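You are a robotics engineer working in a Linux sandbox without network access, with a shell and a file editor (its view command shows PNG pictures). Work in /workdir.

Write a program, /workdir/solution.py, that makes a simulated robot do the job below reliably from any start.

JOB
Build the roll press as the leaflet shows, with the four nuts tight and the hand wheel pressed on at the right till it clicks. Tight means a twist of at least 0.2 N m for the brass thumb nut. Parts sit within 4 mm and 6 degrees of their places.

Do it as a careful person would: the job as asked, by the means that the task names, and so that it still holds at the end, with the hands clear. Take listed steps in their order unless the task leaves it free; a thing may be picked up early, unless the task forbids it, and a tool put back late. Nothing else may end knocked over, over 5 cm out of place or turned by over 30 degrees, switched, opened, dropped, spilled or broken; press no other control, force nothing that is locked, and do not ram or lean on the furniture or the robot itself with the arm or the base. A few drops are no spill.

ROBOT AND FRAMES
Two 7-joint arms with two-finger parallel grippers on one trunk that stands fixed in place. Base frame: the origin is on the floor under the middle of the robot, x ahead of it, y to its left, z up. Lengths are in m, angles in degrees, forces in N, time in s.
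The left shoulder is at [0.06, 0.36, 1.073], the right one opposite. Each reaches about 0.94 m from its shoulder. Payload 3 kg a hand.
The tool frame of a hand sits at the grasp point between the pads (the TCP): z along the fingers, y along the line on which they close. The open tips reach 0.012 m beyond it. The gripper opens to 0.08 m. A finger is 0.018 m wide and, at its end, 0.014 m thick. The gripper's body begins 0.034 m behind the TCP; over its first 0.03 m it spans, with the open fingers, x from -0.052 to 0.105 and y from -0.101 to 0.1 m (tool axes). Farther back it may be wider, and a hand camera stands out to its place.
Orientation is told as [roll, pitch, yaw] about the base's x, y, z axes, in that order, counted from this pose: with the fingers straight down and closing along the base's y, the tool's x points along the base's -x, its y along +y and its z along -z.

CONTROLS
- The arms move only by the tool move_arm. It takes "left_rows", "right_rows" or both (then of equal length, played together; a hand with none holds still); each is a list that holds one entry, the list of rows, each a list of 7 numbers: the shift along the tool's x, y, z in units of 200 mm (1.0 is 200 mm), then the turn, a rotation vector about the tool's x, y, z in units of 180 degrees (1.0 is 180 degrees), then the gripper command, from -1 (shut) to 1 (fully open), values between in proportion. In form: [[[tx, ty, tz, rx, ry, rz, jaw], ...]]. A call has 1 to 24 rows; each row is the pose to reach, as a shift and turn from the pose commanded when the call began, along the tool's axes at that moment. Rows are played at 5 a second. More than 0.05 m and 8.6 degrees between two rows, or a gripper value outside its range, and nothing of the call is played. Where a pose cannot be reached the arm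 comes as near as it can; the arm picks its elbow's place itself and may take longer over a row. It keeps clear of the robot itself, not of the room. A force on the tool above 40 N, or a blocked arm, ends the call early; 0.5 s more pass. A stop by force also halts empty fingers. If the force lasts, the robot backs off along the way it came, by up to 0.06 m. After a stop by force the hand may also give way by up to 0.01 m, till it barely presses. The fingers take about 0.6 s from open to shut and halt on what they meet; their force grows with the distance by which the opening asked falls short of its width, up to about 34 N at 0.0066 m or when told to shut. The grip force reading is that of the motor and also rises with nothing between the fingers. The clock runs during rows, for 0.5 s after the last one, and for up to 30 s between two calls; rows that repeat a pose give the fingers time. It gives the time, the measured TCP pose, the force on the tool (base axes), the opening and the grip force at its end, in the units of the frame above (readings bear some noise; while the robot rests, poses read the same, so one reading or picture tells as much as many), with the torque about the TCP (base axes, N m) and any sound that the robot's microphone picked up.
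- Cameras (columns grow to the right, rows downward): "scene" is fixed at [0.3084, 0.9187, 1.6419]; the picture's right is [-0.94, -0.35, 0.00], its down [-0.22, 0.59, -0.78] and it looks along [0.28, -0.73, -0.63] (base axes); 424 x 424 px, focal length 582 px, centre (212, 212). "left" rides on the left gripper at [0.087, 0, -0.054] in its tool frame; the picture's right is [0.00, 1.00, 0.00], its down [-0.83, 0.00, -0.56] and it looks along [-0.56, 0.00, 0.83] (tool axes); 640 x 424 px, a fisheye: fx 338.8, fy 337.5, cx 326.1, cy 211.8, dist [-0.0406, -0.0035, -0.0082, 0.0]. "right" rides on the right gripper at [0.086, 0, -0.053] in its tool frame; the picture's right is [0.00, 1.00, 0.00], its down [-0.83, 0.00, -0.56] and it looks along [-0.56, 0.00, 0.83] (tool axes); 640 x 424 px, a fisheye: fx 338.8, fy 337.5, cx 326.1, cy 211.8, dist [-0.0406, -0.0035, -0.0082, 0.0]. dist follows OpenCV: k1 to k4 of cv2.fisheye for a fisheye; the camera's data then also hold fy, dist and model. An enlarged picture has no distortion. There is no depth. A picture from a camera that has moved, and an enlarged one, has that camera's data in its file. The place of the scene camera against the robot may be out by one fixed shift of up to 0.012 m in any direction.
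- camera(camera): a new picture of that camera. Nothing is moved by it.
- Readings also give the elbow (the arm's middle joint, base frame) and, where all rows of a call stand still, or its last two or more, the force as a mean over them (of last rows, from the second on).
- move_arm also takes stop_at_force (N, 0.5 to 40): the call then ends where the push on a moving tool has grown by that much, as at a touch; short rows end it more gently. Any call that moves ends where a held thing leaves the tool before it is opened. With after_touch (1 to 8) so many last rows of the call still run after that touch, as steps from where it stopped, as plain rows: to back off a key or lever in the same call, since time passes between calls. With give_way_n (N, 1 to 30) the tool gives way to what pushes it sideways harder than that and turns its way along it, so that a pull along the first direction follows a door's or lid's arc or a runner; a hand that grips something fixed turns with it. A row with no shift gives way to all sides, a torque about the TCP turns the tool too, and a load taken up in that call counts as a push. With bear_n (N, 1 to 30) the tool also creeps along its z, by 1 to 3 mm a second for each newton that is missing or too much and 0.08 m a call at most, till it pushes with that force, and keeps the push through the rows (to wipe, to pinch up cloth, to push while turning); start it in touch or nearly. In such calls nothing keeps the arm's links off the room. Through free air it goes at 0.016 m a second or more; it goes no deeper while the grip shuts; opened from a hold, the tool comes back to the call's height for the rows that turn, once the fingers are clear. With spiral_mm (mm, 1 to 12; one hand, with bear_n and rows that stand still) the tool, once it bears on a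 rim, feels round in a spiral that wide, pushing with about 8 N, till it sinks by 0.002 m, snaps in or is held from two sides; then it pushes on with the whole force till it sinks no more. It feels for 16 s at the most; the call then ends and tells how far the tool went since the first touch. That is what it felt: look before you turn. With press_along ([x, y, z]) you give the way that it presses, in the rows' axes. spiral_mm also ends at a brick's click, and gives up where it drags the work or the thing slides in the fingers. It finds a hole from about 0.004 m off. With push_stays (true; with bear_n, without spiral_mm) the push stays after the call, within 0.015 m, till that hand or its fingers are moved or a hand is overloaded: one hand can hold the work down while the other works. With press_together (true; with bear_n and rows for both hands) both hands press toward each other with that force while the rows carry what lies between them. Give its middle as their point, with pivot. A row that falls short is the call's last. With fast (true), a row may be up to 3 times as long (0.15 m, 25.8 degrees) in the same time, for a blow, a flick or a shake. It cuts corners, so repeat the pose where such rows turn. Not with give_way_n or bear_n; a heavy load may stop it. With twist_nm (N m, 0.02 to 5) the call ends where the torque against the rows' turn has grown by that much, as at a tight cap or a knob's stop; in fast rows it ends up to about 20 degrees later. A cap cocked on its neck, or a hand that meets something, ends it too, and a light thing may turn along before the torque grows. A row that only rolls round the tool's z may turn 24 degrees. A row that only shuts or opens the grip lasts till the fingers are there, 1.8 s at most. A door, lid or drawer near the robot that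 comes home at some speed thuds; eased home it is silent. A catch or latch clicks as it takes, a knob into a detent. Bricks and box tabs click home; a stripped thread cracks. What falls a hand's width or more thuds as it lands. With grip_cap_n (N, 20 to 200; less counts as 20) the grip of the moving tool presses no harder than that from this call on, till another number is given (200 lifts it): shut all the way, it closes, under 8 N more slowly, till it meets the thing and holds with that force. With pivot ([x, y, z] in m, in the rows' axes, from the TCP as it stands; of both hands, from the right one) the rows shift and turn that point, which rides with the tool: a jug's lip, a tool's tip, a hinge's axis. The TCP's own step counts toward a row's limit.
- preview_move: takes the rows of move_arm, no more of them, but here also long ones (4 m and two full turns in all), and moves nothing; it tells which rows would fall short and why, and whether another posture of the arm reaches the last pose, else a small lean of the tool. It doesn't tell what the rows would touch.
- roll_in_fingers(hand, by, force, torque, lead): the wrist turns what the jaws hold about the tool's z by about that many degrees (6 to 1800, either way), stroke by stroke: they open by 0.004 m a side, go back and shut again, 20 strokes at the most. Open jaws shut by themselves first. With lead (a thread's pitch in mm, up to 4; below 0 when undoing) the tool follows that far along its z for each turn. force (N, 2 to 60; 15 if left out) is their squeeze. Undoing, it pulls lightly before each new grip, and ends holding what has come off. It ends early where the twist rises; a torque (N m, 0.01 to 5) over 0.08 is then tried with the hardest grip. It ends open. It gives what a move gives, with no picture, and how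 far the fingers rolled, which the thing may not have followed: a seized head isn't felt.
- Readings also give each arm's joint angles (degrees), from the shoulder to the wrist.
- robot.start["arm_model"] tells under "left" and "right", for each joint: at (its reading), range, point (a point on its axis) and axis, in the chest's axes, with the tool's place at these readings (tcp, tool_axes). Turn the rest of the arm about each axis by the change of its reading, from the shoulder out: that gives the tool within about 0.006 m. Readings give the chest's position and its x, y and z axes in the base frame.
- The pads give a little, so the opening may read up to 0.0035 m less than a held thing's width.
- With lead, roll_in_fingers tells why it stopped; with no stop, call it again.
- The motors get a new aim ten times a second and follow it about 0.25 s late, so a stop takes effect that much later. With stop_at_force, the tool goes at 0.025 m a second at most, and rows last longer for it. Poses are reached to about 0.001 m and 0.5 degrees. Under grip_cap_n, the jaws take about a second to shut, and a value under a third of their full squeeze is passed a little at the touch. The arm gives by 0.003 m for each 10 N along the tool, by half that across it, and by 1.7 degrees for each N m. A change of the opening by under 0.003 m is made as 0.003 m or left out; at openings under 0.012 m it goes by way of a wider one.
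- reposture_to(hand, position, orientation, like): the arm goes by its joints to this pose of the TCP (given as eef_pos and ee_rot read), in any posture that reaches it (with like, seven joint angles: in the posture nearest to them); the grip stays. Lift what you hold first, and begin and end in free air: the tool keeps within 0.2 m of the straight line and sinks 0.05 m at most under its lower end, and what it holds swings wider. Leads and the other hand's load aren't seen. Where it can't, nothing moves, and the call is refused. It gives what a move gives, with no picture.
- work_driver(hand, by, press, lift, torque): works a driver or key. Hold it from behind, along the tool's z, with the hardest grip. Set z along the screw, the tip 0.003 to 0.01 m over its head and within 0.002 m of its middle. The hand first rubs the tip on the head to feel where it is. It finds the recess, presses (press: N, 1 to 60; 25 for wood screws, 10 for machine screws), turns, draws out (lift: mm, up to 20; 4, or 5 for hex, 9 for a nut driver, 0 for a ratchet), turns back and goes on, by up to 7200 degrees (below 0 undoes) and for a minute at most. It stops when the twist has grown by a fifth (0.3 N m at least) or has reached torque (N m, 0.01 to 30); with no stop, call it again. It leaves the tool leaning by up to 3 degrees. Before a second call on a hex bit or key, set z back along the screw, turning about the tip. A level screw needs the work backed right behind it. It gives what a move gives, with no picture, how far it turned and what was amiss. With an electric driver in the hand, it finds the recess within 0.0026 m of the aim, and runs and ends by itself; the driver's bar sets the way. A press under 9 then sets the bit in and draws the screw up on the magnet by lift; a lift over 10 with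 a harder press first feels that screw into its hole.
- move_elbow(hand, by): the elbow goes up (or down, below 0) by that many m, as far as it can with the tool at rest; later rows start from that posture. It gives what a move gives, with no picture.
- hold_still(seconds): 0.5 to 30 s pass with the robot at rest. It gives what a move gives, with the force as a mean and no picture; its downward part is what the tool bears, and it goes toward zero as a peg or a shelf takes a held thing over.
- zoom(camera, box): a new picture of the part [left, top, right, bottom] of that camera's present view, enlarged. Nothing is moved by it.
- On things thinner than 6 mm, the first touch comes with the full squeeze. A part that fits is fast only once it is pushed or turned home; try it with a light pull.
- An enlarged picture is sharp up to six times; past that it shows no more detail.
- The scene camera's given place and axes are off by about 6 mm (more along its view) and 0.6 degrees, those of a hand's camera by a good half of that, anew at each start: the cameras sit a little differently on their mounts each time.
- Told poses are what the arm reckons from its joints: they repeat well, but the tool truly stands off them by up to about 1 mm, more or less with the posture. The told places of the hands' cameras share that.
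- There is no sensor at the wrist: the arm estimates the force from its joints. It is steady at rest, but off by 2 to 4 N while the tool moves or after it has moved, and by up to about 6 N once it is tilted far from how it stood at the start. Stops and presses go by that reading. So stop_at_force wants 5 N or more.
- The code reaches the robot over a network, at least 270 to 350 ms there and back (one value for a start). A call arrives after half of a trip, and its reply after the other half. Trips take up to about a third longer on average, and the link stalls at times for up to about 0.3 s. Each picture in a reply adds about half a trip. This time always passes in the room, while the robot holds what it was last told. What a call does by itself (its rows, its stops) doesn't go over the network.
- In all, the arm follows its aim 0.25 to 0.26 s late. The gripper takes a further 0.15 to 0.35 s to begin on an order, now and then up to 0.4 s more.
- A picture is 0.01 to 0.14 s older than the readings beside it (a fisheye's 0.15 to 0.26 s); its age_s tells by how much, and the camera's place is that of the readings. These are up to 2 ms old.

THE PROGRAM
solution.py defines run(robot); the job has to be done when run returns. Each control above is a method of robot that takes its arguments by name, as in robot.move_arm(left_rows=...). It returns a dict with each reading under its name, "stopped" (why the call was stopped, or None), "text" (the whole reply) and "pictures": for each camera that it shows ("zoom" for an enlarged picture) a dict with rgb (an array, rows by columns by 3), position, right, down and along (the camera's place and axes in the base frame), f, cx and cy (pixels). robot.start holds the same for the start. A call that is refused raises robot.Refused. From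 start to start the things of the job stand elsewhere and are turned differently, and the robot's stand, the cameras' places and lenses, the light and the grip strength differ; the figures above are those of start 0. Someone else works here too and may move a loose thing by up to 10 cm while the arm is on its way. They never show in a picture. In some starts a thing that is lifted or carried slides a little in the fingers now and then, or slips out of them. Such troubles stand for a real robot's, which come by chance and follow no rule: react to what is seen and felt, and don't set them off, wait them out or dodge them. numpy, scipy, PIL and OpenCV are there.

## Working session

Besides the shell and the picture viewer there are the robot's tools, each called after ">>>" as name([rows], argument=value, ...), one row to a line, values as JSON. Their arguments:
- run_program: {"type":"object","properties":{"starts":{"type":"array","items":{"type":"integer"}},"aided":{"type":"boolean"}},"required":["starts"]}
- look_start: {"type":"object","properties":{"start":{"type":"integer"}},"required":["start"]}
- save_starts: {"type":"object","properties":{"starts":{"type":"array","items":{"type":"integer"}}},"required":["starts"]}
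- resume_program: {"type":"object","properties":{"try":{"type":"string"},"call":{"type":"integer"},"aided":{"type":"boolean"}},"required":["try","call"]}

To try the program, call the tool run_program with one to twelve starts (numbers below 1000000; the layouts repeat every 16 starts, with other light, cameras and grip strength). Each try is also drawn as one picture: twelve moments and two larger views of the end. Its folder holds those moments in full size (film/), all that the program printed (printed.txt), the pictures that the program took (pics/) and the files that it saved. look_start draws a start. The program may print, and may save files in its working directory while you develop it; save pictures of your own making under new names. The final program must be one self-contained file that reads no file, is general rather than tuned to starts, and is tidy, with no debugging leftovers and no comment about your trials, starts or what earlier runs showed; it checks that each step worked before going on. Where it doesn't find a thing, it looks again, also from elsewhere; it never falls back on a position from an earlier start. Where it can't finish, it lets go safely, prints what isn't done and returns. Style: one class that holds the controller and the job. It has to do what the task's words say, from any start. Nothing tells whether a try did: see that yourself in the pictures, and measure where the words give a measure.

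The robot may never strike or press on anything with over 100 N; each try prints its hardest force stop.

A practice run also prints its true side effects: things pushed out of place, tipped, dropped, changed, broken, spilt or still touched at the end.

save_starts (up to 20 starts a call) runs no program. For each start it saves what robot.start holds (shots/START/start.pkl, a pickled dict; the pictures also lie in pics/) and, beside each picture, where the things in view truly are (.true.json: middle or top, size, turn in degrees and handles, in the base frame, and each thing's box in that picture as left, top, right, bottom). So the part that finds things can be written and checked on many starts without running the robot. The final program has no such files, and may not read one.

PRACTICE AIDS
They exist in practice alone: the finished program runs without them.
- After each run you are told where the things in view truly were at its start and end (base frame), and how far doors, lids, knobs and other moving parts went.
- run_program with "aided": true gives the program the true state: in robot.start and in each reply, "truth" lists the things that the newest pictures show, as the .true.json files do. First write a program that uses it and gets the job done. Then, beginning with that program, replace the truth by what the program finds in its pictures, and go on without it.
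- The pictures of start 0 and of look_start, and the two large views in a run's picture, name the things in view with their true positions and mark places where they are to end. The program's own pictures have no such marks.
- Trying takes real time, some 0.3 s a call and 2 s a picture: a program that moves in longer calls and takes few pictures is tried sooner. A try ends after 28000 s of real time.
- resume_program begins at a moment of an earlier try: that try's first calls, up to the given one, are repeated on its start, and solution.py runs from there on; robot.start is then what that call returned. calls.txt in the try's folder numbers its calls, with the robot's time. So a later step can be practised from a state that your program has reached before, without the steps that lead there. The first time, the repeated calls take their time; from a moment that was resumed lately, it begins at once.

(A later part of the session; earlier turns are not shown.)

```bash
cd /workdir; cat dev/arm.py
```

```text
# ---------------------------------------------------------------- the arms

SIDES = {"left": 1, "right": -1}
SHOULDERS = {hand: np.array([0.06, side * 0.36, 1.073]) for hand, side in SIDES.items()}
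PALM = [box([0, 0, -64], [44, 204, 60]), box([0, 0, -85], [60, 130, 50]), box([-40, 0, -72.5], [24, 40, 39]),
        box([52.5, 0, -86.5], [55, 14, 43]), box([89.5, 0, -64.5], [35, 30, 35]), box([0, 50, -130], [66, 90, 44]),
        rod([0, 0, -195], 2, 90, 190)]
WRIST = [rod([0, 38, 0], 1, 104, 176), box([44, 0, -5], [88, 90, 110])]
FOREARM = [box([0, 88, -95], [80, 60, 150]), rod([0, 0, -270], 2, 120, 220)]


@functools.lru_cache(64)
def gripper(opening):
    """The solids of a hand in the tool's frame."""
    links = (7.25, 1.5, [18, 14.5, 21]), (14.5, -15.5, [20, 15, 13]), (20.5, -29, [22, 13, 14])
    return [box([0, side * (opening / MM / 2 + out), z], size) for side in (-1, 1) for out, z, size in links] + PALM


def gripper_cover(opening):
    """What of a hand blocks the view of its own camera."""
    links = (9, 1.5, [20, 18, 23]), (22, -28, [26, 30, 40])
    return shape([box([0, side * (opening / MM / 2 + out), z], size) for side in (-1, 1) for out, z, size in links]
                 + [box([0, 0, -47], [46, 204, 26])])


def tool_pose(at, yaw=0.0, lean=(0.0, 0.0)):
    """A tool pose from its yaw and the rotation vector (x, y) that leans it."""
    return pose(at) @ turn([*lean, 0]) @ turn(yaw * Z) @ DOWN


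def dot(a, b):
    return (a * b).sum(-1)


def spare_reach(hand, tools):
    """How much farther the arm could stretch at these tool poses."""
    flange = tools[..., :3, 3] - 0.207 * tools[..., :3, 2] - SHOULDERS[hand]
    along = dot(flange, tools[..., :3, 2])
    return 0.7193 - np.hypot(along, np.sqrt(dot(flange, flange) - along ** 2) - 0.088)


def within_reach(hand, tool, spare):
    """The tool pose, drawn toward the shoulder as far as is needed to spare some reach."""
    tool = tool.copy()
    while spare_reach(hand, tool) < spare:
        tool[:3, 3] += 2 * MM * unit(SHOULDERS[hand] - tool[:3, 3] + 0.207 * tool[:3, 2])
    return tool


def viewpoints(hand, base):
    """Tool poses from which a hand's camera sees the base from different sides."""
    side = SIDES[hand]
    views = (((-0.04, 0.03, 0.19), 0, (0, 0)), ((-0.06, -0.03, 0.2), 55, (0, 0)), ((-0.09, 0.0, 0.2), -10, (0, -25)),
             ((-0.02, 0.11, 0.22), -90, (-25, -10)), ((-0.02, 0.07, 0.2), -90, (0, 0)),
             ((-0.07, 0.05, 0.22), -100, (15, -30)))
    return [within_reach(hand, tool_pose(base[:3, 3] + np.array(offset) * [1, side, 1], side * yaw,
                                         (side * lean[0], lean[1])), 0.015) for offset, yaw, lean in views]


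def forearm_of(hand, tools):
    """The wrist's place and the forearm's direction at these tool poses, when the elbow is up."""
    axis = tools[..., :3, 2]
    flange = tools[..., :3, 3] - 0.207 * axis - SHOULDERS[hand]
    forearm = unit(flange * [1, 1, 0])
    for _ in range(2):
        wrist = flange - 0.088 * unit(forearm - dot(forearm, axis)[..., None] * axis)
        span = np.linalg.norm(wrist, axis=-1)
        sag = np.arccos(np.clip((span ** 2 + 0.3928 ** 2 - 0.3266 ** 2) / (2 * 0.3928 * span), -1, 1)) + 0.21
        pitch = (np.arcsin(wrist[..., 2] / span) - sag)[..., None]
        forearm = np.cos(pitch) * unit(wrist * [1, 1, 0]) + np.sin(pitch) * Z
    return wrist + SHOULDERS[hand], forearm


def wrist_angles(hand, tools):
    """The wrist's bend, and its roll from the middle of its range."""
    _, forearm = forearm_of(hand, tools)
    roll = np.degrees(np.arctan2(-dot(forearm, tools[..., :3, 1]), -dot(forearm, tools[..., :3, 0])))
    return np.degrees(np.arccos(np.clip(dot(forearm, tools[..., :3, 2]), -1, 1))), wrap(roll + 45 * SIDES[hand])


def limbs(hand, tools, opening):
    """Hand, wrist and forearm at tool poses: the solids of each, with their frames. The arms are mirror images."""
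    wrist, forearm = forearm_of(hand, tools)
    across = unit(np.cross(tools[..., :3, 2], forearm))
    frames = [tools.copy(), tools.copy(), tools.copy()]
    for frame, along in zip(frames[1:], (tools[..., :3, 2], forearm)):
        frame[..., :3, :] = np.stack([np.cross(across, along), across, along, wrist], -1)
    return [(solids, frame * [1, SIDES[hand], 1, 1]) for solids, frame in zip((gripper(opening), WRIST, FOREARM), frames)]


def tool_numbers(hand, tool):
    """Place, yaw (as the wrist gets there) and lean of a tool pose."""
    axis = np.cross(-Z, tool[:3, 2])
    lean = unit(axis) * np.degrees(np.arctan2(np.linalg.norm(axis), -tool[2, 2]))
    rough = heading(tool[:3, 3] - SHOULDERS[hand]) - 45 * SIDES[hand] + wrist_angles(hand, tool)[1]
    yaw = rough + wrap(heading((turn(-lean) @ tool @ DOWN)[:3, 0]) - rough)
    return np.array([*tool[:3, 3], yaw, *lean[:2]])


def between(start, end, step):
    """The tool's numbers from after the start up to the end, in steps that a row may take."""
    change = end - start
    count = int(max(np.linalg.norm(change[:3]) / step, (abs(change[3]) + np.linalg.norm(change[4:])) / 7.5)) + 1
    return np.linspace(start, end, count + 1)[1:]


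def pose_of(numbers):
    return tool_pose(numbers[:3], numbers[3], numbers[4:])


def awkwardness(hand, tools):
    """A cost for tool poses that lean, stretch the arm, straighten the wrist or roll it far."""
    spare, (bend, roll) = spare_reach(hand, tools) / MM, wrist_angles(hand, tools)
    lean = np.degrees(np.arccos(np.clip(-tools[..., 2, 2], -1, 1)))
    return (0.4 * lean + np.maximum(25 - spare, 0) + 1.5 * np.maximum(30 - bend, 0) + 0.02 * np.abs(roll)
            + 0.7 * np.maximum(np.abs(roll) - 120, 0) + 10 * np.maximum(np.abs(roll) - 147, 0))


def strain(hand, tools):
    """How awkward tool poses are for an arm; inf where it cannot take them."""
    able = (spare_reach(hand, tools) > 2 * MM) & (np.abs(wrist_angles(hand, tools)[1]) < 152) & (tools[..., 2, 2] < 0.09)
    return np.where(able, awkwardness(hand, tools), np.inf)


def lowest(bodies):
    """The height of the lowest point of bodies, which are solids with their frame or frames."""
    return np.min([frames[..., 2, 3] + frames[..., 2, :3] @ solid.middle - np.abs(frames[..., 2, :3]) @ solid.half
                   for solids, frames in bodies for solid in solids], 0)


def least_gaps(bodies, points):
    """The room between bodies and a few points, for many frames at once."""
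    gaps = []
    for solids, frames in bodies:
        local = (points - frames[:, None, :3, 3]) @ frames[:, :3, :3]
        gaps += [gap_to(solid, local).min(1) for solid in solids]
    return np.min(gaps, 0)


def clearances(bodies, points, way, lengths):
    """The room between bodies and points, as the bodies go each of the lengths along a way."""
    room = np.full(len(lengths), 0.02)
    for solids, frame in bodies:
        local, step = carry(inv(frame), points), frame[:3, :3].T @ way
        for solid in solids:
            middle, half = solid.middle + step * lengths[-1] / 2, solid.half + np.abs(step) * lengths[-1] / 2
            near = local[(np.abs(local - middle) < half + 0.01).all(1)]
            if len(near):
                room = np.minimum(room, gap_to(solid, near - lengths[:, None, None] * step).min(1))
    return room


def height_over(bodies, points, margin):
    """How far bodies must rise to pass over all points."""
    rise = 0.0
    for solids, frame in bodies:
        for solid in solids:
            middle, half = carry(frame, solid.middle), np.abs(frame[:3, :3]) @ solid.half + margin
            under = points[(np.abs(points[:, :2] - middle[:2]) < half[:2]).all(1)]
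            down = np.where(np.abs(frame[2, :3]) < 1e-6, 1e-6, -frame[2, :3])
            ends = [(solid.middle + side * (solid.half + margin) - carry(inv(frame), under)) / down for side in (-1, 1)]
            enters, leaves = np.minimum(*ends).max(1), np.maximum(*ends).min(1)
            rise = max(rise, leaves[enters < leaves].max(initial=0))
    return rise


# ---------------------------------------------------------------- choosing grips

APPROACH = 65 * MM
STAND_OFF = 16 * MM
GRAZE = -3 * MM


class Station:
    """All the ways in which a hand can hold a part at one pose. Their room is checked only when asked for."""

    def __init__(self, hand, kind, frame, extra, check):
        self.hand, self.kind, self.frame, self.check = hand, kind, frame, check
        self.tools = frame @ kind.tools
        self.costs = strain(hand, self.tools)
        for hold, tools, costs in zip(kind.grips, self.tools, self.costs):
            able = np.isfinite(costs)
            if able.any():
                costs[able] += extra(hold, tools[able])
        self.least = self.costs.min(1)
        self.known = {}

    def best(self, number):
        """The cheapest tool pose for one grip, with its cost and what the check found."""
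        if number not in self.known:
            best = Record(cost=np.inf)
            for way in np.argsort(self.costs[number])[:30]:
                if self.costs[number, way] >= best.cost:
                    break
                tool = self.tools[number, way]
                penalty, detail = self.check(self.kind.grips[number], tool)
                if self.costs[number, way] + penalty < best.cost:
                    best = Record(cost=self.costs[number, way] + penalty, tool=tool, detail=detail,
                                  frame=self.frame @ self.kind.same[way])
            self.known[number] = best
        return self.known[number]

    def close_to(self, tool):
        """The cheapest tool pose for the first grip among those that are turned little from a given one."""
        cosines = ((self.tools[..., :3, :3] * tool[:3, :3]).sum((-1, -2)) - 1) / 2
        angles = np.degrees(np.arccos(np.clip(cosines, -1, 1)))
        self.costs += np.where(angles < 35, angles, np.inf)
        return self.best(0)


def grip_bounds(source, target):
    return source.least + target.least + [hold.cost for hold in source.kind.grips]


def cheapest_move(source, target, ceiling=np.inf):
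    """The best grip with which one hand takes a part from one station to another, if any costs under the ceiling."""
    bounds, best = grip_bounds(source, target), None
    for number in np.argsort(bounds)[:40]:
        hold = source.kind.grips[number]
        if bounds[number] >= ceiling:
            break
        if source.best(number).cost < ceiling:
            cost = hold.cost + source.best(number).cost + target.best(number).cost
            if cost < ceiling:
                ceiling = cost
                best = Record(cost=cost, hand=source.hand, grip=hold, pick=source.best(number),
                                       place=target.best(number))
    return best


def crowding(room):
    """The cost of having little room."""
    return 3 * max(6 - room / MM, 0) + 20 * max(1 - room / MM, 0)
```

```bash
cd /workdir; sed -n 1,360p dev/main.py
```

```text
# ---------------------------------------------------------------- the job

PITCH_MM = 1.25
TIGHT_NM = 0.32
NUT_DOWN = 120 * MM
FAIR_COST = 75
DETOUR_COST = 30


class Setback(Exception):
    """Something went wrong that another attempt may put right."""


class PressBuilder:
    """Finds the kit, and builds the press from it step by step."""

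    def __init__(self, robot):
        self.robot = robot
        self.read = dict(robot.start)
        self.aim = {hand: self.tool(hand) for hand in SIDES}
        self.jaw = {hand: 0.08 for hand in SIDES}
        self.lens = {hand: self.view_of(robot.start["pictures"][hand], np.eye(4)) for hand in SIDES}
        self.mount = {hand: inv(self.tool(hand)) @ self.lens[hand].told for hand in SIDES}
        self.fix = {hand: np.eye(4) for hand in SIDES}
        self.held = {hand: None for hand in SIDES}
        self.parked = set()
        self.table = 0.75
        self.base = {}
        self.ground = np.full(CELLS.shape[:2], HIDDEN, np.uint8)
        self.bench = np.abs(CELLS[..., 0] - 0.75) < 0.2
        self.cradle = None
        self.wall = np.zeros((0, 3))
        self.loose, self.built, self.shunned = [], [], []

    # ------------------------------------------------------------ moving

    def tool(self, hand):
        axes = Rotation.from_euler("xyz", self.read[hand + "_ee_rot"], degrees=True).as_matrix()
        return pose(self.read[hand + "_eef_pos"], axes) @ DOWN

    def width(self, hand):
        return self.read[hand + "_grip_width"]

    def order(self, hand, control, /, **arguments):
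        """Calls a control that moves a hand, and gives its reply."""
        try:
            reply = getattr(self.robot, control)(**arguments)
        except self.robot.Refused as refusal:
            raise Setback(f"{control} was refused: {refusal}") from refusal
        self.read.update(reply)
        self.aim[hand] = self.tool(hand)
        self.parked.discard(hand)
        return reply

    def play(self, hand, path, **options):
        """Plays tool poses as rows. Gives the reason if they ended early."""
        for first in range(0, len(path), 24):
            piece = path[first:first + 24]
            shifts = [inv(self.aim[hand]) @ tool for tool in piece]
            rows = [[*(shift[:3, 3] / 0.2).tolist(), *(turn_of(shift) / 180).tolist(), self.jaw[hand] / 0.04 - 1]
                    for shift in shifts]
            reply = self.order(hand, "move_arm", **{hand + "_rows": [rows]}, **options)
            miss = inv(piece[-1]) @ self.tool(hand)
            trouble = reply["stopped"] or next((name for name in reply if "out of reach" in name), None)
            if trouble or np.linalg.norm(miss[:3, 3]) > 0.012:
                return trouble or "the arm fell short"
            if np.linalg.norm(miss[:3, 3]) < 3 * MM:
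                self.aim[hand] = piece[-1] @ pose(0.3 * miss[:3, 3]) @ turn(0.3 * turn_of(miss))
        return None

    def move(self, hand, tool, step=0.04, settle=0, **options):
        """Goes straight to a tool pose. Gives the reason if it did not get there."""
        path = between(tool_numbers(hand, self.aim[hand]), tool_numbers(hand, tool), step)
        return self.play(hand, [pose_of(numbers) for numbers in path] + [tool] * settle, **options)

    def shift(self, hand, by, **options):
        return self.move(hand, within_reach(hand, pose(by) @ self.aim[hand], MM), **options)

    def set_jaws(self, hand, opening, rows=2):
        self.jaw[hand] = float(np.clip(opening, 0, 0.08))
        self.play(hand, [self.aim[hand]] * rows)

    def travel(self, hand, goal, settle=3):
        """Goes to a tool pose, with the hand and its load passing over everything on the way."""
        start, end = tool_numbers(hand, self.aim[hand]), tool_numbers(hand, goal)
        track = np.vstack([start, between(start, end, 0.04)])
        opening, points, load = max(self.jaw[hand], self.width(hand)), self.obstacles(hand), self.held[hand]
        for numbers in track:
            bodies = limbs(hand, pose_of(numbers), opening)
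            if load:
                bodies.append((KINDS[load.name].shape.solids, pose_of(numbers) @ load.pose))
            rise = max(height_over(bodies, points, 13 * MM), self.table + 15 * MM - lowest(bodies))
            numbers[2] = min(numbers[2] + rise, self.table + 0.4)
        heights = ndimage.maximum_filter1d(track[:, 2], 3)
        track[:, 2] = np.minimum(np.maximum.accumulate(heights), np.maximum.accumulate(heights[::-1])[::-1])
        track = [start, *(tool_numbers(hand, within_reach(hand, pose_of(numbers), 3 * MM)) for numbers in track), end]
        path = [pose_of(numbers) for a, b in zip(track, track[1:]) for numbers in between(a, b, 0.046)]
        trouble = self.play(hand, path + [goal] * settle)
        if trouble:
            self.shunned.append((hand, goal))
            raise Setback(trouble)

    def untwist(self, hand):
        """Brings the arm back to its plain posture, elbow up, high over the table."""
        at = self.aim[hand][:3, 3]
        bearing = heading(at - SHOULDERS[hand])
        self.order(hand, "reposture_to", hand=hand, position=at.tolist(), orientation=[0.0, 0.0, float(bearing)],
                   like=[-float(bearing), 25.0, 0.0, 95.0, 0.0, 60.0, 0.0])

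    def twisted(self, hand):
        angles = self.read[hand + "_joint angles"]
        return abs(angles[2]) > 35 or abs(angles[0]) > 75

    def park(self, hand):
        if hand not in self.parked:
            side = SIDES[hand]
            self.travel(hand, tool_pose([0.6, 0.7 * side, self.table + 0.28], 20 * side), settle=0)
            if self.twisted(hand):
                self.untwist(hand)
            self.parked.add(hand)

    def take_turn(self, hand):
        """Clears the other arm out of the way."""
        self.park("left" if hand == "right" else "right")

    # ------------------------------------------------------------ seeing

    @staticmethod
    def view_of(picture, fix):
        u, _, v = np.linalg.svd(np.stack([picture["right"], picture["down"], picture["along"]], 1))
        told = pose(picture["position"], u @ v)
        lab = cv2.cvtColor(picture["rgb"].astype(np.float32) / 255, cv2.COLOR_RGB2Lab)
        return Record(rgb=picture["rgb"], lab=lab, edges=edge_maps(lab), told=told, eye=told @ fix,
                      focal=np.array([picture["f"], picture.get("fy", picture["f"])]), dist=picture.get("dist"),
                      centre=np.array([picture["cx"], picture["cy"]]) - 0.5)

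    def picture(self, hand, of=None):
        """A picture from a hand's camera, enlarged if it is to be of some points."""
        if of is None:
            picture = self.robot.camera(camera=hand)["pictures"][hand]
        else:
            pixels = to_pixels(self.lens[hand], carry(inv(self.tool(hand) @ self.mount[hand] @ self.fix[hand]), of))
            box_ = [*np.clip(pixels.min(0) - 16, 0, [560, 344]), *np.clip(pixels.max(0) + 16, 80, [640, 424])]
            picture = self.robot.zoom(camera=hand, box=[int(side) for side in box_])["pictures"]["zoom"]
        view = self.view_of(picture, self.fix[hand])
        view.hand, view.tool, view.opening = hand, view.told @ inv(self.mount[hand]), self.width(hand)
        return view

    def press(self, hand):
        """The base and the parts on it, as shapes with their poses."""
        if hand not in self.base:
            return []
        return [(BASE, self.base[hand])] + [(KINDS[name].shape, self.base[hand] @ goal) for name, goal in self.built]

    def covers(self, view):
        return [(gripper_cover(view.opening), view.tool), *self.press(view.hand)]

    def obstacles(self, hand, but=None):
        """Points on everything that stands on the table."""
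        if hand not in self.base:
            return np.zeros((0, 3))
        things = [(name, self.base[hand] @ goal) for name, goal in self.built]
        things += [(part.name, part.pose) for part in self.loose if part is not but]
        things += [("cradle", self.cradle)] * (self.cradle is not None)
        return np.vstack([carry(self.base[hand], BASE_POINTS), self.wall,
                          *(carry(frame, KINDS[name].points) for name, frame in things)])

    def labels_of(self, view):
        """What a picture shows of the table, with the cradle marked."""
        labels = label_table(view, self.table, self.covers(view), self.bench)
        cradle = find_cradle(view, labels, self.table, self.covers(view), self.bench)
        if cradle is not None:
            self.cradle = cradle
        if self.cradle is not None:
            plate = swell(hides(KINDS["cradle"].shape, self.cradle, view.eye[:3, 3], self.table), 3)
            labels[plate & (labels == GOLD)] = YELLOW
        return labels

    def note_parts(self, view, around=None):
        """Brings the list of loose parts up to date from a picture, everywhere or only around a point."""
        labels = self.labels_of(view)
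        self.ground = np.where(labels == HIDDEN, self.ground, labels)
        bounds = self.bench & (labels != HIDDEN)
        if around is not None:
            bounds &= np.linalg.norm(CELLS - around[:2], axis=-1) < 0.13
        slots = [] if self.cradle is None else [lying("short roll", 0, self.cradle @ pose(slot), 1) for slot in SLOTS]
        slots = [slot for slot in slots if not any(overlap(slot, part) for part in self.loose if "roll" in part.name)]
        cells = {part: hides(KINDS[part.name].shape, part.pose, view.eye[:3, 3], self.table)
                 for part in self.loose + slots}
        hints = [part for part in cells if bounds[cells[part]].sum() > 0.5 * cells[part].sum()]
        found = find_parts(view, labels, self.table, self.covers(view), bounds, hints)
        for old in list(self.loose):
            old.fresh = False
            rivals = [part for part in found if overlap(part, old)]
            closer = around is not None or np.linalg.norm((view.eye - old.pose)[:3, 3]) < 1.15 * old.range
            bare = np.isin(labels[cells[old]], (PLAIN, YELLOW)).sum() > 0.85 * cells[old].sum()
            if rivals and not closer and old.proof > max(part.proof for part in rivals) - 0.15:
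                found = [part for part in found if part not in rivals]
            elif rivals or (bare and closer):
                self.loose.remove(old)
        for part in found:
            part.fresh, part.cells = True, None
        self.loose += found

    def look_over(self, hand, spot, yaw=None, height=0.21):
        """Looks at the table around a spot, from well above it."""
        yaw = heading(spot - SHOULDERS[hand]) if yaw is None else yaw
        at = np.array([*spot[:2], self.table + height]) - 0.04 * turn(yaw * Z)[:3, 0]
        self.take_turn(hand)
        self.jaw[hand] = 0.08
        self.travel(hand, within_reach(hand, tool_pose(at, yaw), 0.02))
        self.note_parts(self.picture(hand))

    def survey_views(self):
        for hand, side in SIDES.items():
            self.take_turn(hand)
            for y in (0.47, 0.12):
                self.travel(hand, within_reach(hand, tool_pose([0.74, side * y + 0.03, self.table + 0.33], -90 * side,
                                                               (20 * side, 0)), 0.02))
                yield self.picture(hand)

    def survey(self):
        """Finds the base, sets both cameras right on it, and maps the table."""
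        views = list(self.survey_views())
        blue = np.zeros(CELLS.shape[:2], bool)
        for view in views:
            blue |= label_table(view, self.table + BASE_HEIGHT, self.covers(view), self.bench) == BLUE
        blobs = patches(blue & (np.abs(CELLS[..., 0] - 0.75) < 0.2), 10000)
        if not blobs:
            raise Setback("the base is not to be seen")
        middle, _, _ = cv2.minAreaRect(CELLS[max(blobs, key=np.sum)].astype(np.float32))
        guess = pose([*middle, self.table + BASE_HEIGHT])
        for hand in reversed(SIDES):
            guess = self.base[hand] = self.calibrate(hand, guess)
        self.table = np.mean([base[2, 3] for base in self.base.values()]) - BASE_HEIGHT
        for view in views:
            view.eye = view.told @ self.fix[view.hand]
        self.map_table(views)

    def map_table(self, views):
        labelled = [label_table(view, self.table, self.covers(view), self.bench) for view in views]
        self.bench, self.wall = map_bench(labelled, self.table, self.base["left"][:3, 3])
        for view in views:
            self.labels_of(view)
        for view in views:
            self.note_parts(view)

    def calibrate(self, hand, guess):
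        """Fits the base, and how the camera sits on the hand, to views from several sides."""
        terms = []
        self.take_turn(hand)
        for tool in viewpoints(hand, guess):
            self.travel(hand, tool)
            view = self.picture(hand, carry(guess, BASE_POINTS))
            terms.append((view, BASE, lambda n, told=view.told: inv(told @ nudge(n[:6])) @ slide(guess, n[6:]),
                          [(gripper_cover(view.opening), inv(self.mount[hand]))]))
        numbers, hits = fit_edges(terms, [4, 4, 6, 0.5, 0.5, 0.5, 30, 30, 30, 10],
                                  [20, 16, 12, 10, 8, 6, 4, 3, 2, 1.5, 1, 1])
        if min(found.mean() for found in hits) < 0.4:
            raise Setback("the base does not look as it should")
        self.fix[hand] = nudge(numbers[:6])
        return slide(guess, numbers[6:])

    def search(self, name):
        """Looks over the whole table from low down, until a part of this kind shows."""
        middle = self.base["left"][:3, 3]
        for x, y, yaw in itertools.product((0.66, 0.88), (0.17, -0.17, 0.4, -0.4, 0.6, -0.6), (None, 80)):
            spot = np.array([x, middle[1] + y, 0])
            hand = self.nearer_hand(spot)
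            if self.bench[tuple(cell_of(spot))]:
                self.look_over(hand, spot, yaw and -SIDES[hand] * yaw)
            if any(part.name == name for part in self.loose):
                return
        raise Setback(f"no {name} is to be seen")

    @staticmethod
    def nearer_hand(spot):
        return "left" if spot[1] > 0 else "right"

    # ------------------------------------------------------------ planning

    def shun(self, hand, tools):
        """A cost for tool poses like those that have gone wrong before."""
        cost = np.zeros(tools.shape[:-2])
        for tried, tool in self.shunned:
            if tried == hand:
                cost += 60 * ((np.linalg.norm(tools[..., :3, 3] - tool[:3, 3], axis=-1) < 0.16)
                              & ((tools[..., :3, :3] * tool[:3, :3]).sum((-1, -2)) > 2.8))
        return cost

    def table_station(self, hand, name, frame, but, hold=None):
        """The ways of holding a part that lies, or is to lie, on the table."""
        kind, points = one_grip(name, hold), self.obstacles(hand, but)
        points = points[np.linalg.norm(points[:, :2] - frame[:2, 3], axis=1) < 0.45]
        own, posts = carry(frame, kind.points), carry(self.base[hand], POST_POINTS)

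        def extra(hold, tools):
            bodies, hovers = limbs(hand, tools, hold.opening), pose(APPROACH * Z) @ tools
            able = (lowest(bodies) > self.table + 2 * MM) & (spare_reach(hand, hovers) > 2 * MM)
            able[able] = least_gaps([(solids, frames[able]) for solids, frames in bodies], posts) > 3 * MM
            away = np.linalg.norm((hovers - self.aim[hand])[:, :3], axis=(1, 2))
            return np.where(able, self.shun(hand, tools) + 8 * np.minimum(away, 0.4) + away, np.inf)

        def check(hold, tool):
            if clearances([(PALM, tool)], own, Z, np.zeros(1))[0] < 3 * MM:
                return np.inf, None
            room = clearances(limbs(hand, tool, hold.opening), points, Z, np.linspace(0, APPROACH, 6)).min()
            return crowding(room) if room > GRAZE else np.inf, None

        return Station(hand, kind, frame, extra, check)

    def cornered_station(self, hand, part):
        """The best way to take a part that no plain grip reaches well: off its middle, or with the open hand
        askew, so that the fingers turn the part into line as they close."""
        kind, points = KINDS[part.name], self.obstacles(hand)
        points = points[np.linalg.norm(points[:, :2] - part.pose[:2, 3], axis=1) < 0.35]
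        tools = part.pose @ kind.tools
        leaning = 1e5 * (1 + tools[..., 2, 2]) + [[hold.cost] for hold in kind.grips]
        number, way = np.unravel_index(leaning.argmin(), leaning.shape)
        plain, top, round_ = kind.grips[number], tools[number, way], kind.rests[part.rest][1] == 1

        def attempt(numbers, flip):
            along, lift, roll, pitch, yaw, play = numbers
            in_line = top @ turn(flip * Z) @ nudge([along, 0, -lift, 0, pitch, 0])
            hold = grip(inv(part.pose) @ in_line, plain.width / MM, 0, play)
            tool = slide(in_line, [0, 0, 0, yaw]) @ turn(roll * X)
            bodies = limbs(hand, tool, hold.opening)
            lack = max(3 * MM - spare_reach(hand, tool), 0) + max(self.table + 2 * MM - lowest(bodies), 0)
            cost = (awkwardness(hand, tool) + self.shun(hand, tool) + 50 * lack / MM
                    + np.abs(numbers) @ [1, 3, 1.2, 0, 0.6 * (not round_), 0.2])
            if lack > 20 * MM:
                return Record(cost=cost + 1000, room=-1)
            room = clearances(bodies, points, Z, np.linspace(0, APPROACH, 4)).min()
            return Record(cost=cost + 2 * crowding(room), room=room if lack < MM else -1, tool=tool, hold=hold)

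        end = np.clip(carry(inv(top) @ part.pose, kind.points)[:, 0].max() / MM - 5, 0, 33) * (not round_) + 2
        swing = 90 if round_ else 35
        bounds = [(-end, end), (0, 8), (-24, 24), (-45, 45), (-swing, swing), (4, 20)]
        pick = Record(cost=np.inf, room=-1)
        for count, flip in enumerate([0, 180] * 2):
            if count < 2 or pick.room < 3 * MM:
                found = optimize.differential_evolution(lambda numbers: attempt(numbers, flip).cost, bounds, popsize=9,
                                                        maxiter=45, seed=count, polish=False)
                pick = min(pick, attempt(found.x, flip), key=lambda entry: entry.cost)
        if pick.room < GRAZE:
            return None
        return Record(hand=hand, kind=one_grip(part.name, pick.hold), least=np.array([pick.cost]),
                      best=lambda _: pick)

    def way_in(self, hand, name, goal):
        """The direction in which a part goes on, how far it goes once it has met the press, and the least
        part of that over which the hand has to lead it."""
        if name == "wheel":
            return self.base[hand][:3, 1], 16.5 * MM, 16.5 * MM
        length = POST_TIP - carry(goal, KINDS[name].points)[:, 2].min()
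        return -Z, length, length if "roll" in name else min(length, 20 * MM)

    def lead(self, hand, name, goal, hold, tool, points):
```

```bash
cd /workdir; sed -n 361,720p dev/main.py
```

```text
        """How far short of a part's place the hand has to let go, and the cost of doing it so."""
        way, length, least = self.way_in(hand, name, goal)
        start = pose(-(length + STAND_OFF) * way) @ tool
        lengths = STAND_OFF + np.linspace(0, length, int(length / (3 * MM)) + 2)
        room = clearances(limbs(hand, start, hold.opening), points, way, lengths)
        spare = np.minimum.accumulate(spare_reach(hand, start + np.multiply.outer(lengths, pose(way) - np.eye(4))))
        room = np.minimum.accumulate(np.where(spare > MM, room, -1))
        last = max(np.searchsorted(lengths, STAND_OFF + least - 1e-6), np.sum(room > 3 * MM) - 1)
        short = lengths[-1] - lengths[last]
        if room[last] < GRAZE or lowest(limbs(hand, pose(-short * way) @ tool, hold.opening)) < self.table + 10 * MM:
            return np.inf, short
        return crowding(room[last] + MM) + 0.2 * short / MM + 2 * max(10 - spare[last] / MM, 0), short

    def press_station(self, hand, name, goal, hold=None):
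        """The ways of holding a part to put it on the press."""
        way, length, least = self.way_in(hand, name, goal)
        points, frame = self.obstacles(hand), self.base[hand] @ goal
        early = pose(-(length - least) * way)

        def extra(_, tools):
            return np.where(np.isfinite(strain(hand, pose(-(least + STAND_OFF) * way) @ tools)),
                            self.shun(hand, tools), np.inf)

        return Station(hand, one_grip(name, hold), early @ frame, extra,
                       lambda hold, tool: self.lead(hand, name, goal, hold, inv(early) @ tool, points))

    def free_poses(self, part):
        """Poses at which a part could be set down, each with how far it is tipped from upright."""
        kind, middle = KINDS[part.name], self.base["left"][:3, 3]
        bare = (self.ground == PLAIN) & ~swell(~self.bench, 15)
        points = self.obstacles("left", part)
        cells = cell_of(points[points[:, 2] < self.table + 0.05])
        bare[tuple(np.clip(cells, 0, np.array(bare.shape) - 1).T)] = False
        room = ndimage.distance_transform_edt(bare) * CELL
        worth = np.minimum(room, 0.06) - 0.12 * np.linalg.norm(CELLS - [0.63, 0.3 * middle[1]], axis=-1)
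        for _ in range(6):
            spot = CELLS[np.unravel_index(worth.argmax(), worth.shape)]
            worth[np.linalg.norm(CELLS - spot, axis=-1) < 0.06] = -1
            for rest, period in kind.rests:
                tipped = tipping(kind, rest)
                for yaw in range(0, period, 30) if part.rest or not tipped else ():
                    frame = pose([*spot, self.table]) @ turn(yaw * Z) @ rest
                    if room[tuple(cell_of(carry(frame, kind.points)).T)].min() > 12 * MM:
                        yield frame, tipped

    def plan(self, name, goals):
        """The next move toward filling one of the goals: onto the press, or else to a better place on the table."""
        parts = [part for part in self.loose if part.name == name]
        targets = [(goal, self.press_station(hand, name, goal)) for goal in goals for hand in SIDES]
        sources = {part: [self.table_station(hand, name, part.pose, part) for hand in SIDES] for part in parts}
        options = [(grip_bounds(source, target).min(), part, source, goal, target) for part in parts
                   for source in sources[part] for goal, target in targets if source.hand == target.hand]
        best = None
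        for _, part, source, goal, target in sorted(options, key=lambda option: option[0]):
            move = cheapest_move(source, target, best.cost if best else np.inf)
            if move:
                best, move.part, move.goal = move, part, goal
        for part in [best.part] if best else parts:
            if not best or best.cost > FAIR_COST:
                best = self.plan_detour(part, sources[part], targets, best.cost if best else np.inf) or best
            if not best or best.cost > 2 * FAIR_COST:
                hands = [hand for hand in SIDES if np.linalg.norm(part.pose[:3, 3] - SHOULDERS[hand]) < 0.99]
                cornered = filter(None, (self.cornered_station(hand, part) for hand in hands))
                best = self.plan_detour(part, list(cornered), targets, best.cost if best else np.inf) or best
            if best:
                break
        return best

    def plan_detour(self, part, sources, targets, ceiling):
        """The best move that sets a part down again where, or as, it is easier to take on."""
        kind, options, best = KINDS[part.name], [], None
        for frame, tipped in self.free_poses(part):
            stations = {hand: self.table_station(hand, part.name, frame, part) for hand in SIDES}
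            onward = [(stations[target.hand], target) for _, target in targets]
            better = tipped < tipping(kind, part.pose) - 1 or np.linalg.norm((frame - part.pose)[:2, 3]) > 0.15
            stranded = 400 + 2 * tipped if better else np.inf
            bound = DETOUR_COST + min(stranded, *(grip_bounds(*pair).min() for pair in onward))
            for source in sources:
                station = stations[source.hand] if source.kind is kind else self.table_station(
                    source.hand, part.name, frame, part, source.kind.grips[0])
                options.append((bound + grip_bounds(source, station).min(), source, station, onward, stranded))
        for bound, source, station, onward, stranded in sorted(options, key=lambda option: option[0])[:25]:
            move = cheapest_move(source, station, ceiling) if bound < ceiling else None
            if move:
                later = [cheapest_move(*pair, ceiling - move.cost) for pair in onward]
                move.cost += DETOUR_COST + min([stranded] + [second.cost for second in later if second])
                if move.cost < ceiling:
                    best, ceiling, move.part, move.goal = move, move.cost, part, None
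        return best

    # ------------------------------------------------------------ handling

    def approach(self, name, goals):
        """Brings a hand over a part that it has just seen there, and gives the move planned for it."""
        for _ in range(10):
            if not any(part.name == name for part in self.loose):
                self.search(name)
            move = self.plan(name, goals)
            if not move:
                self.loose = [part for part in self.loose if part.name != name]
                raise Setback(f"no way to take the {name}")
            hand, planned = move.hand, move.part.pose
            self.take_turn(hand)
            self.jaw[hand] = move.grip.opening
            self.travel(hand, pose(APPROACH * Z) @ move.pick.tool)
            self.note_parts(self.picture(hand), planned[:3, 3])
            seen = [part for part in self.loose if part.name == name and part.fresh]
            for part in seen:
                change = inv(planned) @ nearest(part.pose @ KINDS[name].same, planned)
                if np.linalg.norm(change[:3, 3]) < 4 * MM and np.linalg.norm(turn_of(change)) < 5:
                    move.part = part
                    move.pick.tool = within_reach(hand, planned @ change @ inv(planned) @ move.pick.tool, MM)
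                    return move
            if move.part in self.loose:
                self.loose.remove(move.part)
                self.shunned.append((hand, move.pick.tool))
            if not seen:
                self.look_over(hand, planned[:3, 3])
        raise Setback(f"the {name} is never where it was seen")

    def pick_up(self, move):
        hand, part, tool = move.hand, move.part, move.pick.tool
        trouble = self.move(hand, pose(0.6 * APPROACH * Z) @ tool) or self.move(hand, tool, stop_at_force=8)
        if np.linalg.norm((self.tool(hand) - tool)[:3, 3]) < 4 * MM:
            self.set_jaws(hand, 0)
            trouble = abs(self.width(hand) - move.grip.width + MM) > 3 * MM and "the grip is not on the part"
        if trouble:
            self.set_jaws(hand, move.grip.opening)
            self.shift(hand, APPROACH * Z)
            self.shunned.append((hand, tool))
            raise Setback(trouble)
        self.loose.remove(part)
        self.held[hand] = Record(name=part.name, grip=move.grip, pose=inv(move.grip.tool))
        trouble = self.shift(hand, 0.025 * Z, step=0.013)
        if trouble:
            raise Setback(trouble)

    def has_slipped(self, hand):
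        return abs(self.width(hand) - self.held[hand].grip.width) > 5 * MM

    def check_hold(self, hand):
        """Finds how the part sits in the fingers. Gives that grip, or None if the picture does not tell."""
        load, view = self.held[hand], self.picture(hand)
        if self.has_slipped(hand):
            raise Setback(f"the {load.name} has slipped out")
        camera, best = inv(view.eye) @ view.tool, (0.0, load.pose)
        for start in ([0, 0, 0], [0, 6, 0], [0, 12, 0], [6, 3, 0], [-6, 3, 0], [0, 3, 14], [0, 3, -14]):
            rough = nudge([start[0], 0, start[1], 0, start[2], 0]) @ load.pose
            term = (view, KINDS[load.name].shape, lambda numbers: camera @ nudge(numbers) @ rough,
                    in_camera(view, self.covers(view)))
            numbers, (hits,) = fit_edges([term], [5, 0.5, 5, 0.5, 8, 0.5], [5, 4, 3, 2, 1.5, 1, 1])
            best = max(best, (hits.mean(), nudge(numbers) @ rough), key=lambda entry: entry[0])
            if best[0] > 0.75:
                break
        load.share = best[0]
        if best[0] < 0.45:
            return None
        load.pose = best[1]
        return Record(**{**vars(load.grip), "tool": inv(load.pose)})

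    def let_go(self, hand, way):
        """Opens the fingers and draws them away."""
        load, self.held[hand] = self.held[hand], None
        self.set_jaws(hand, load.grip.opening, rows=3)
        trouble = self.shift(hand, way, settle=3)
        if trouble:
            raise Setback(trouble)

    def set_down(self, hand, place):
        """Lowers the held part until it meets the table, and lets go of it."""
        load = self.held[hand]
        self.travel(hand, within_reach(hand, pose(0.03 * Z) @ place.tool, 2 * MM))
        self.check_hold(hand)
        tool = nearest(place.frame @ KINDS[load.name].same @ inv(load.pose), self.aim[hand])
        self.move(hand, within_reach(hand, pose(-MM * Z) @ tool, MM), settle=2, stop_at_force=10)
        self.loose.append(lying(load.name, *resting(KINDS[load.name], place.frame)))
        self.let_go(hand, APPROACH * Z)
        self.note_parts(self.picture(hand), place.frame[:3, 3])

    def feel_in(self, hand, goal):
        """Leads the held part onto the press, trying a little to each side where it butts. Gives how far it went."""
        name = self.held[hand].name
        way, length, least = self.way_in(hand, name, goal)
        left = length
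        for x, y in ((0, 0), (0, 0), (0, 1.6), (0, -1.6), (1.4, 0.8), (-1.4, -0.8), (1.4, -0.8), (-1.4, 0.8)):
            hold = self.check_hold(hand)
            place = hold and self.press_station(hand, name, goal, hold).close_to(self.aim[hand])
            if not place or not np.isfinite(place.cost):
                raise Setback(f"the {name} has slid too far in the fingers")
            seated, short = pose((length - least) * way) @ place.tool, place.detail
            if name == "wheel":
                trouble = self.move(hand, pose(-(length + 3 * MM) * way) @ seated, step=0.02, settle=2)
                if not trouble and self.press_home(hand, way):
                    return length
            else:
                seated = pose([x * MM, y * MM, 0]) @ seated
                end = pose((1.5 * MM * (short == 0) - short) * way) @ seated
                trouble = (self.move(hand, pose(-(left + 6 * MM) * way) @ seated, step=0.02)
                           or self.move(hand, end, stop_at_force=9))
                if self.has_slipped(hand):
                    raise Setback(f"the {name} has slipped out")
                if not trouble or (end - self.tool(hand))[:3, 3] @ way < 4.5 * MM:
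                    return length - short
                left = (seated - self.tool(hand))[:3, 3] @ way
            back = left + 8 * MM - (seated - self.tool(hand))[:3, 3] @ way
            self.shift(hand, -back * way, settle=3)
        raise Setback(f"the {name} does not go on")

    def put_on(self, move):
        hand, goal, name = move.hand, move.goal, move.part.name
        way, _, least = self.way_in(hand, name, goal)
        self.travel(hand, pose(-(least + STAND_OFF) * way) @ move.place.tool)
        depth = self.feel_in(hand, goal)
        self.let_go(hand, -(max(depth, 0.02) + 0.03) * way)
        if self.shortfall(hand, name, goal) > 4 * MM:
            raise Setback(f"the {name} is not at its place")
        self.built.append((name, goal))

    def press_home(self, hand, way):
        """Feels the wheel onto the stub and pushes it home. Tells whether it clicked."""
        rows = [[0.0] * 6 + [-1.0]] * 5
        reply = self.order(hand, "move_arm", **{hand + "_rows": [rows]}, bear_n=26, spiral_mm=4,
                           press_along=(self.aim[hand][:3, :3].T @ way).tolist())
        return "snap" in str(reply.get("heard"))

    def seen_at(self, view, name, goal):
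        """How well a picture bears a part out on its way onto the press, and how far short of its place it is."""
        way, length, _ = self.way_in(view.hand, name, goal)
        covers, best = in_camera(view, self.covers(view)), (0.0, 0.0)
        for short in np.arange(-MM, length + 5 * MM, 5 * MM):
            frame = pose(-short * way) @ self.base[view.hand] @ goal
            term = view, KINDS[name].shape, lambda numbers: inv(view.eye) @ slide(frame, numbers), covers
            numbers, (hits,) = fit_edges([term], [1.5, 1.5 + 1.5 * abs(way[1]), 1.5 + 1.5 * abs(way[2]), 1],
                                         [3, 2, 1.5, 1, 1])
            best = max(best, (hits.sum() / max(len(hits), 40), short - numbers[:3] @ way * MM))
            if best[0] > 0.85:
                break
        return best

    def shortfall(self, hand, name, goal):
        """How far short of its place on the press a part sits; inf if it is not to be seen from any side."""
        points = carry(self.base[hand] @ goal, KINDS[name].points)
        best = self.seen_at(self.picture(hand, points), name, goal)
        for tool in viewpoints(hand, self.base[hand])[1:4]:
            if best[0] < 0.8:
                self.travel(hand, tool)
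                view = self.picture(hand, np.vstack([points, carry(self.base[hand], POST_POINTS)]))
                best = max(best, self.seen_at(view, name, goal))
        return best[1] if best[0] > 0.6 else np.inf

    def spin_nut(self, hand, goal, degrees):
        """Turns a nut on its post until the twist rises or the turn is done. Tells whether the twist rose."""
        at = (self.base[hand] @ goal)[:3, 3] + 5 * MM * Z
        bearing = heading(at - SHOULDERS[hand])
        tools = [tool_pose(at, bearing - 45 * SIDES[hand], -lean * turn(bearing * Z)[:2, 1]) for lean in range(12)]
        tool = next((tool for tool in tools if spare_reach(hand, tool) > 6 * MM), tools[-1])
        self.take_turn(hand)
        self.jaw[hand] = 0.04
        self.travel(hand, within_reach(hand, pose(0.035 * Z) @ tool, 3 * MM), settle=0)
        stop, left = self.move(hand, tool, stop_at_force=8), abs(degrees)
        while not stop and left > 30:
            sign = float(np.sign(degrees))
            reply = self.order(hand, "roll_in_fingers", hand=hand, by=sign * min(left, 1800), lead=sign * PITCH_MM,
                               torque=TIGHT_NM if sign > 0 else 2 * TIGHT_NM)
            stop, left = reply["stopped"], left - max(abs(reply.get("fingers rolled", 0)), 100)
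        self.set_jaws(hand, 0.04)
        self.shift(hand, 0.05 * Z, settle=3)
        return "twist" in (stop or "")

    def tighten(self, goal):
        """Screws a nut down that sits on its post."""
        hand = self.nearer_hand((self.base["left"] @ goal)[:3, 3])
        tight, down = self.spin_nut(hand, goal, 4000), pose([*goal[:2, 3], NUT_DOWN])
        self.built = [entry for entry in self.built if entry[1] is not goal]
        seated = tight and self.shortfall(hand, "nut", down) < 2 * MM
        self.built.append(("nut", down if seated else goal))
        if tight and not seated:
            self.spin_nut(hand, goal, -400)
        if not seated:
            raise Setback("the nut does not come tight on its spring")

    def recover(self):
        """Frees both hands after a setback."""
        for hand, load in self.held.items():
            if load and self.has_slipped(hand):
                self.held[hand] = None
                self.set_jaws(hand, 0.08, rows=4)
                self.look_over(hand, self.tool(hand)[:3, 3])
            elif load:
                self.put_aside(hand)

    def put_aside(self, hand):
        """Sets the held part down on the table, whichever way that is possible."""
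        load = self.held[hand]
        hold = Record(**{**vars(load.grip), "tool": inv(load.pose)})
        places = [(self.table_station(hand, load.name, frame, None, hold).best(0), tipped)
                  for frame, tipped in self.free_poses(Record(name=load.name, rest=1))]
        place, _ = min(places, key=lambda entry: entry[0].cost + entry[1], default=(Record(cost=np.inf), 0))
        if not np.isfinite(place.cost):
            raise Setback(f"there is no place to set the {load.name} down")
        self.set_down(hand, place)

    def persist(self, action, *arguments):
        """Carries an action out, with several attempts."""
        for left in reversed(range(5)):
            try:
                self.recover()
                return action(*arguments)
            except Setback as setback:
                self.tell(f"setback: {setback}")
                if not left:
                    raise

    def tell(self, text):
        print(text)

    def fit_one(self, name, goals):
        """Puts a part on at one of the goals, and gives that goal."""
        for _ in range(5):
            move = self.approach(name, goals)
            self.pick_up(move)
            if move.goal is not None:
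                self.put_on(move)
                return move.goal
            self.set_down(move.hand, move.place)
        raise Setback(f"no way to bring the {name} to the press")

    def do_step(self, step):
        name, goals = step[0][0], [goal for _, goal in step]
        while goals:
            done = self.persist(self.fit_one, name, goals)
            goals = [goal for goal in goals if goal is not done]
            if name == "nut":
                self.persist(self.tighten, done)

    def build(self):
        left = steps()
        try:
            self.persist(self.survey)
            while left:
                self.do_step(left[0])
                left.pop(0)
        except Setback as setback:
            print(f"Not done: {', '.join(step[0][0] for step in left)} ({setback}).")
        for hand in SIDES:
            self.park(hand)
```

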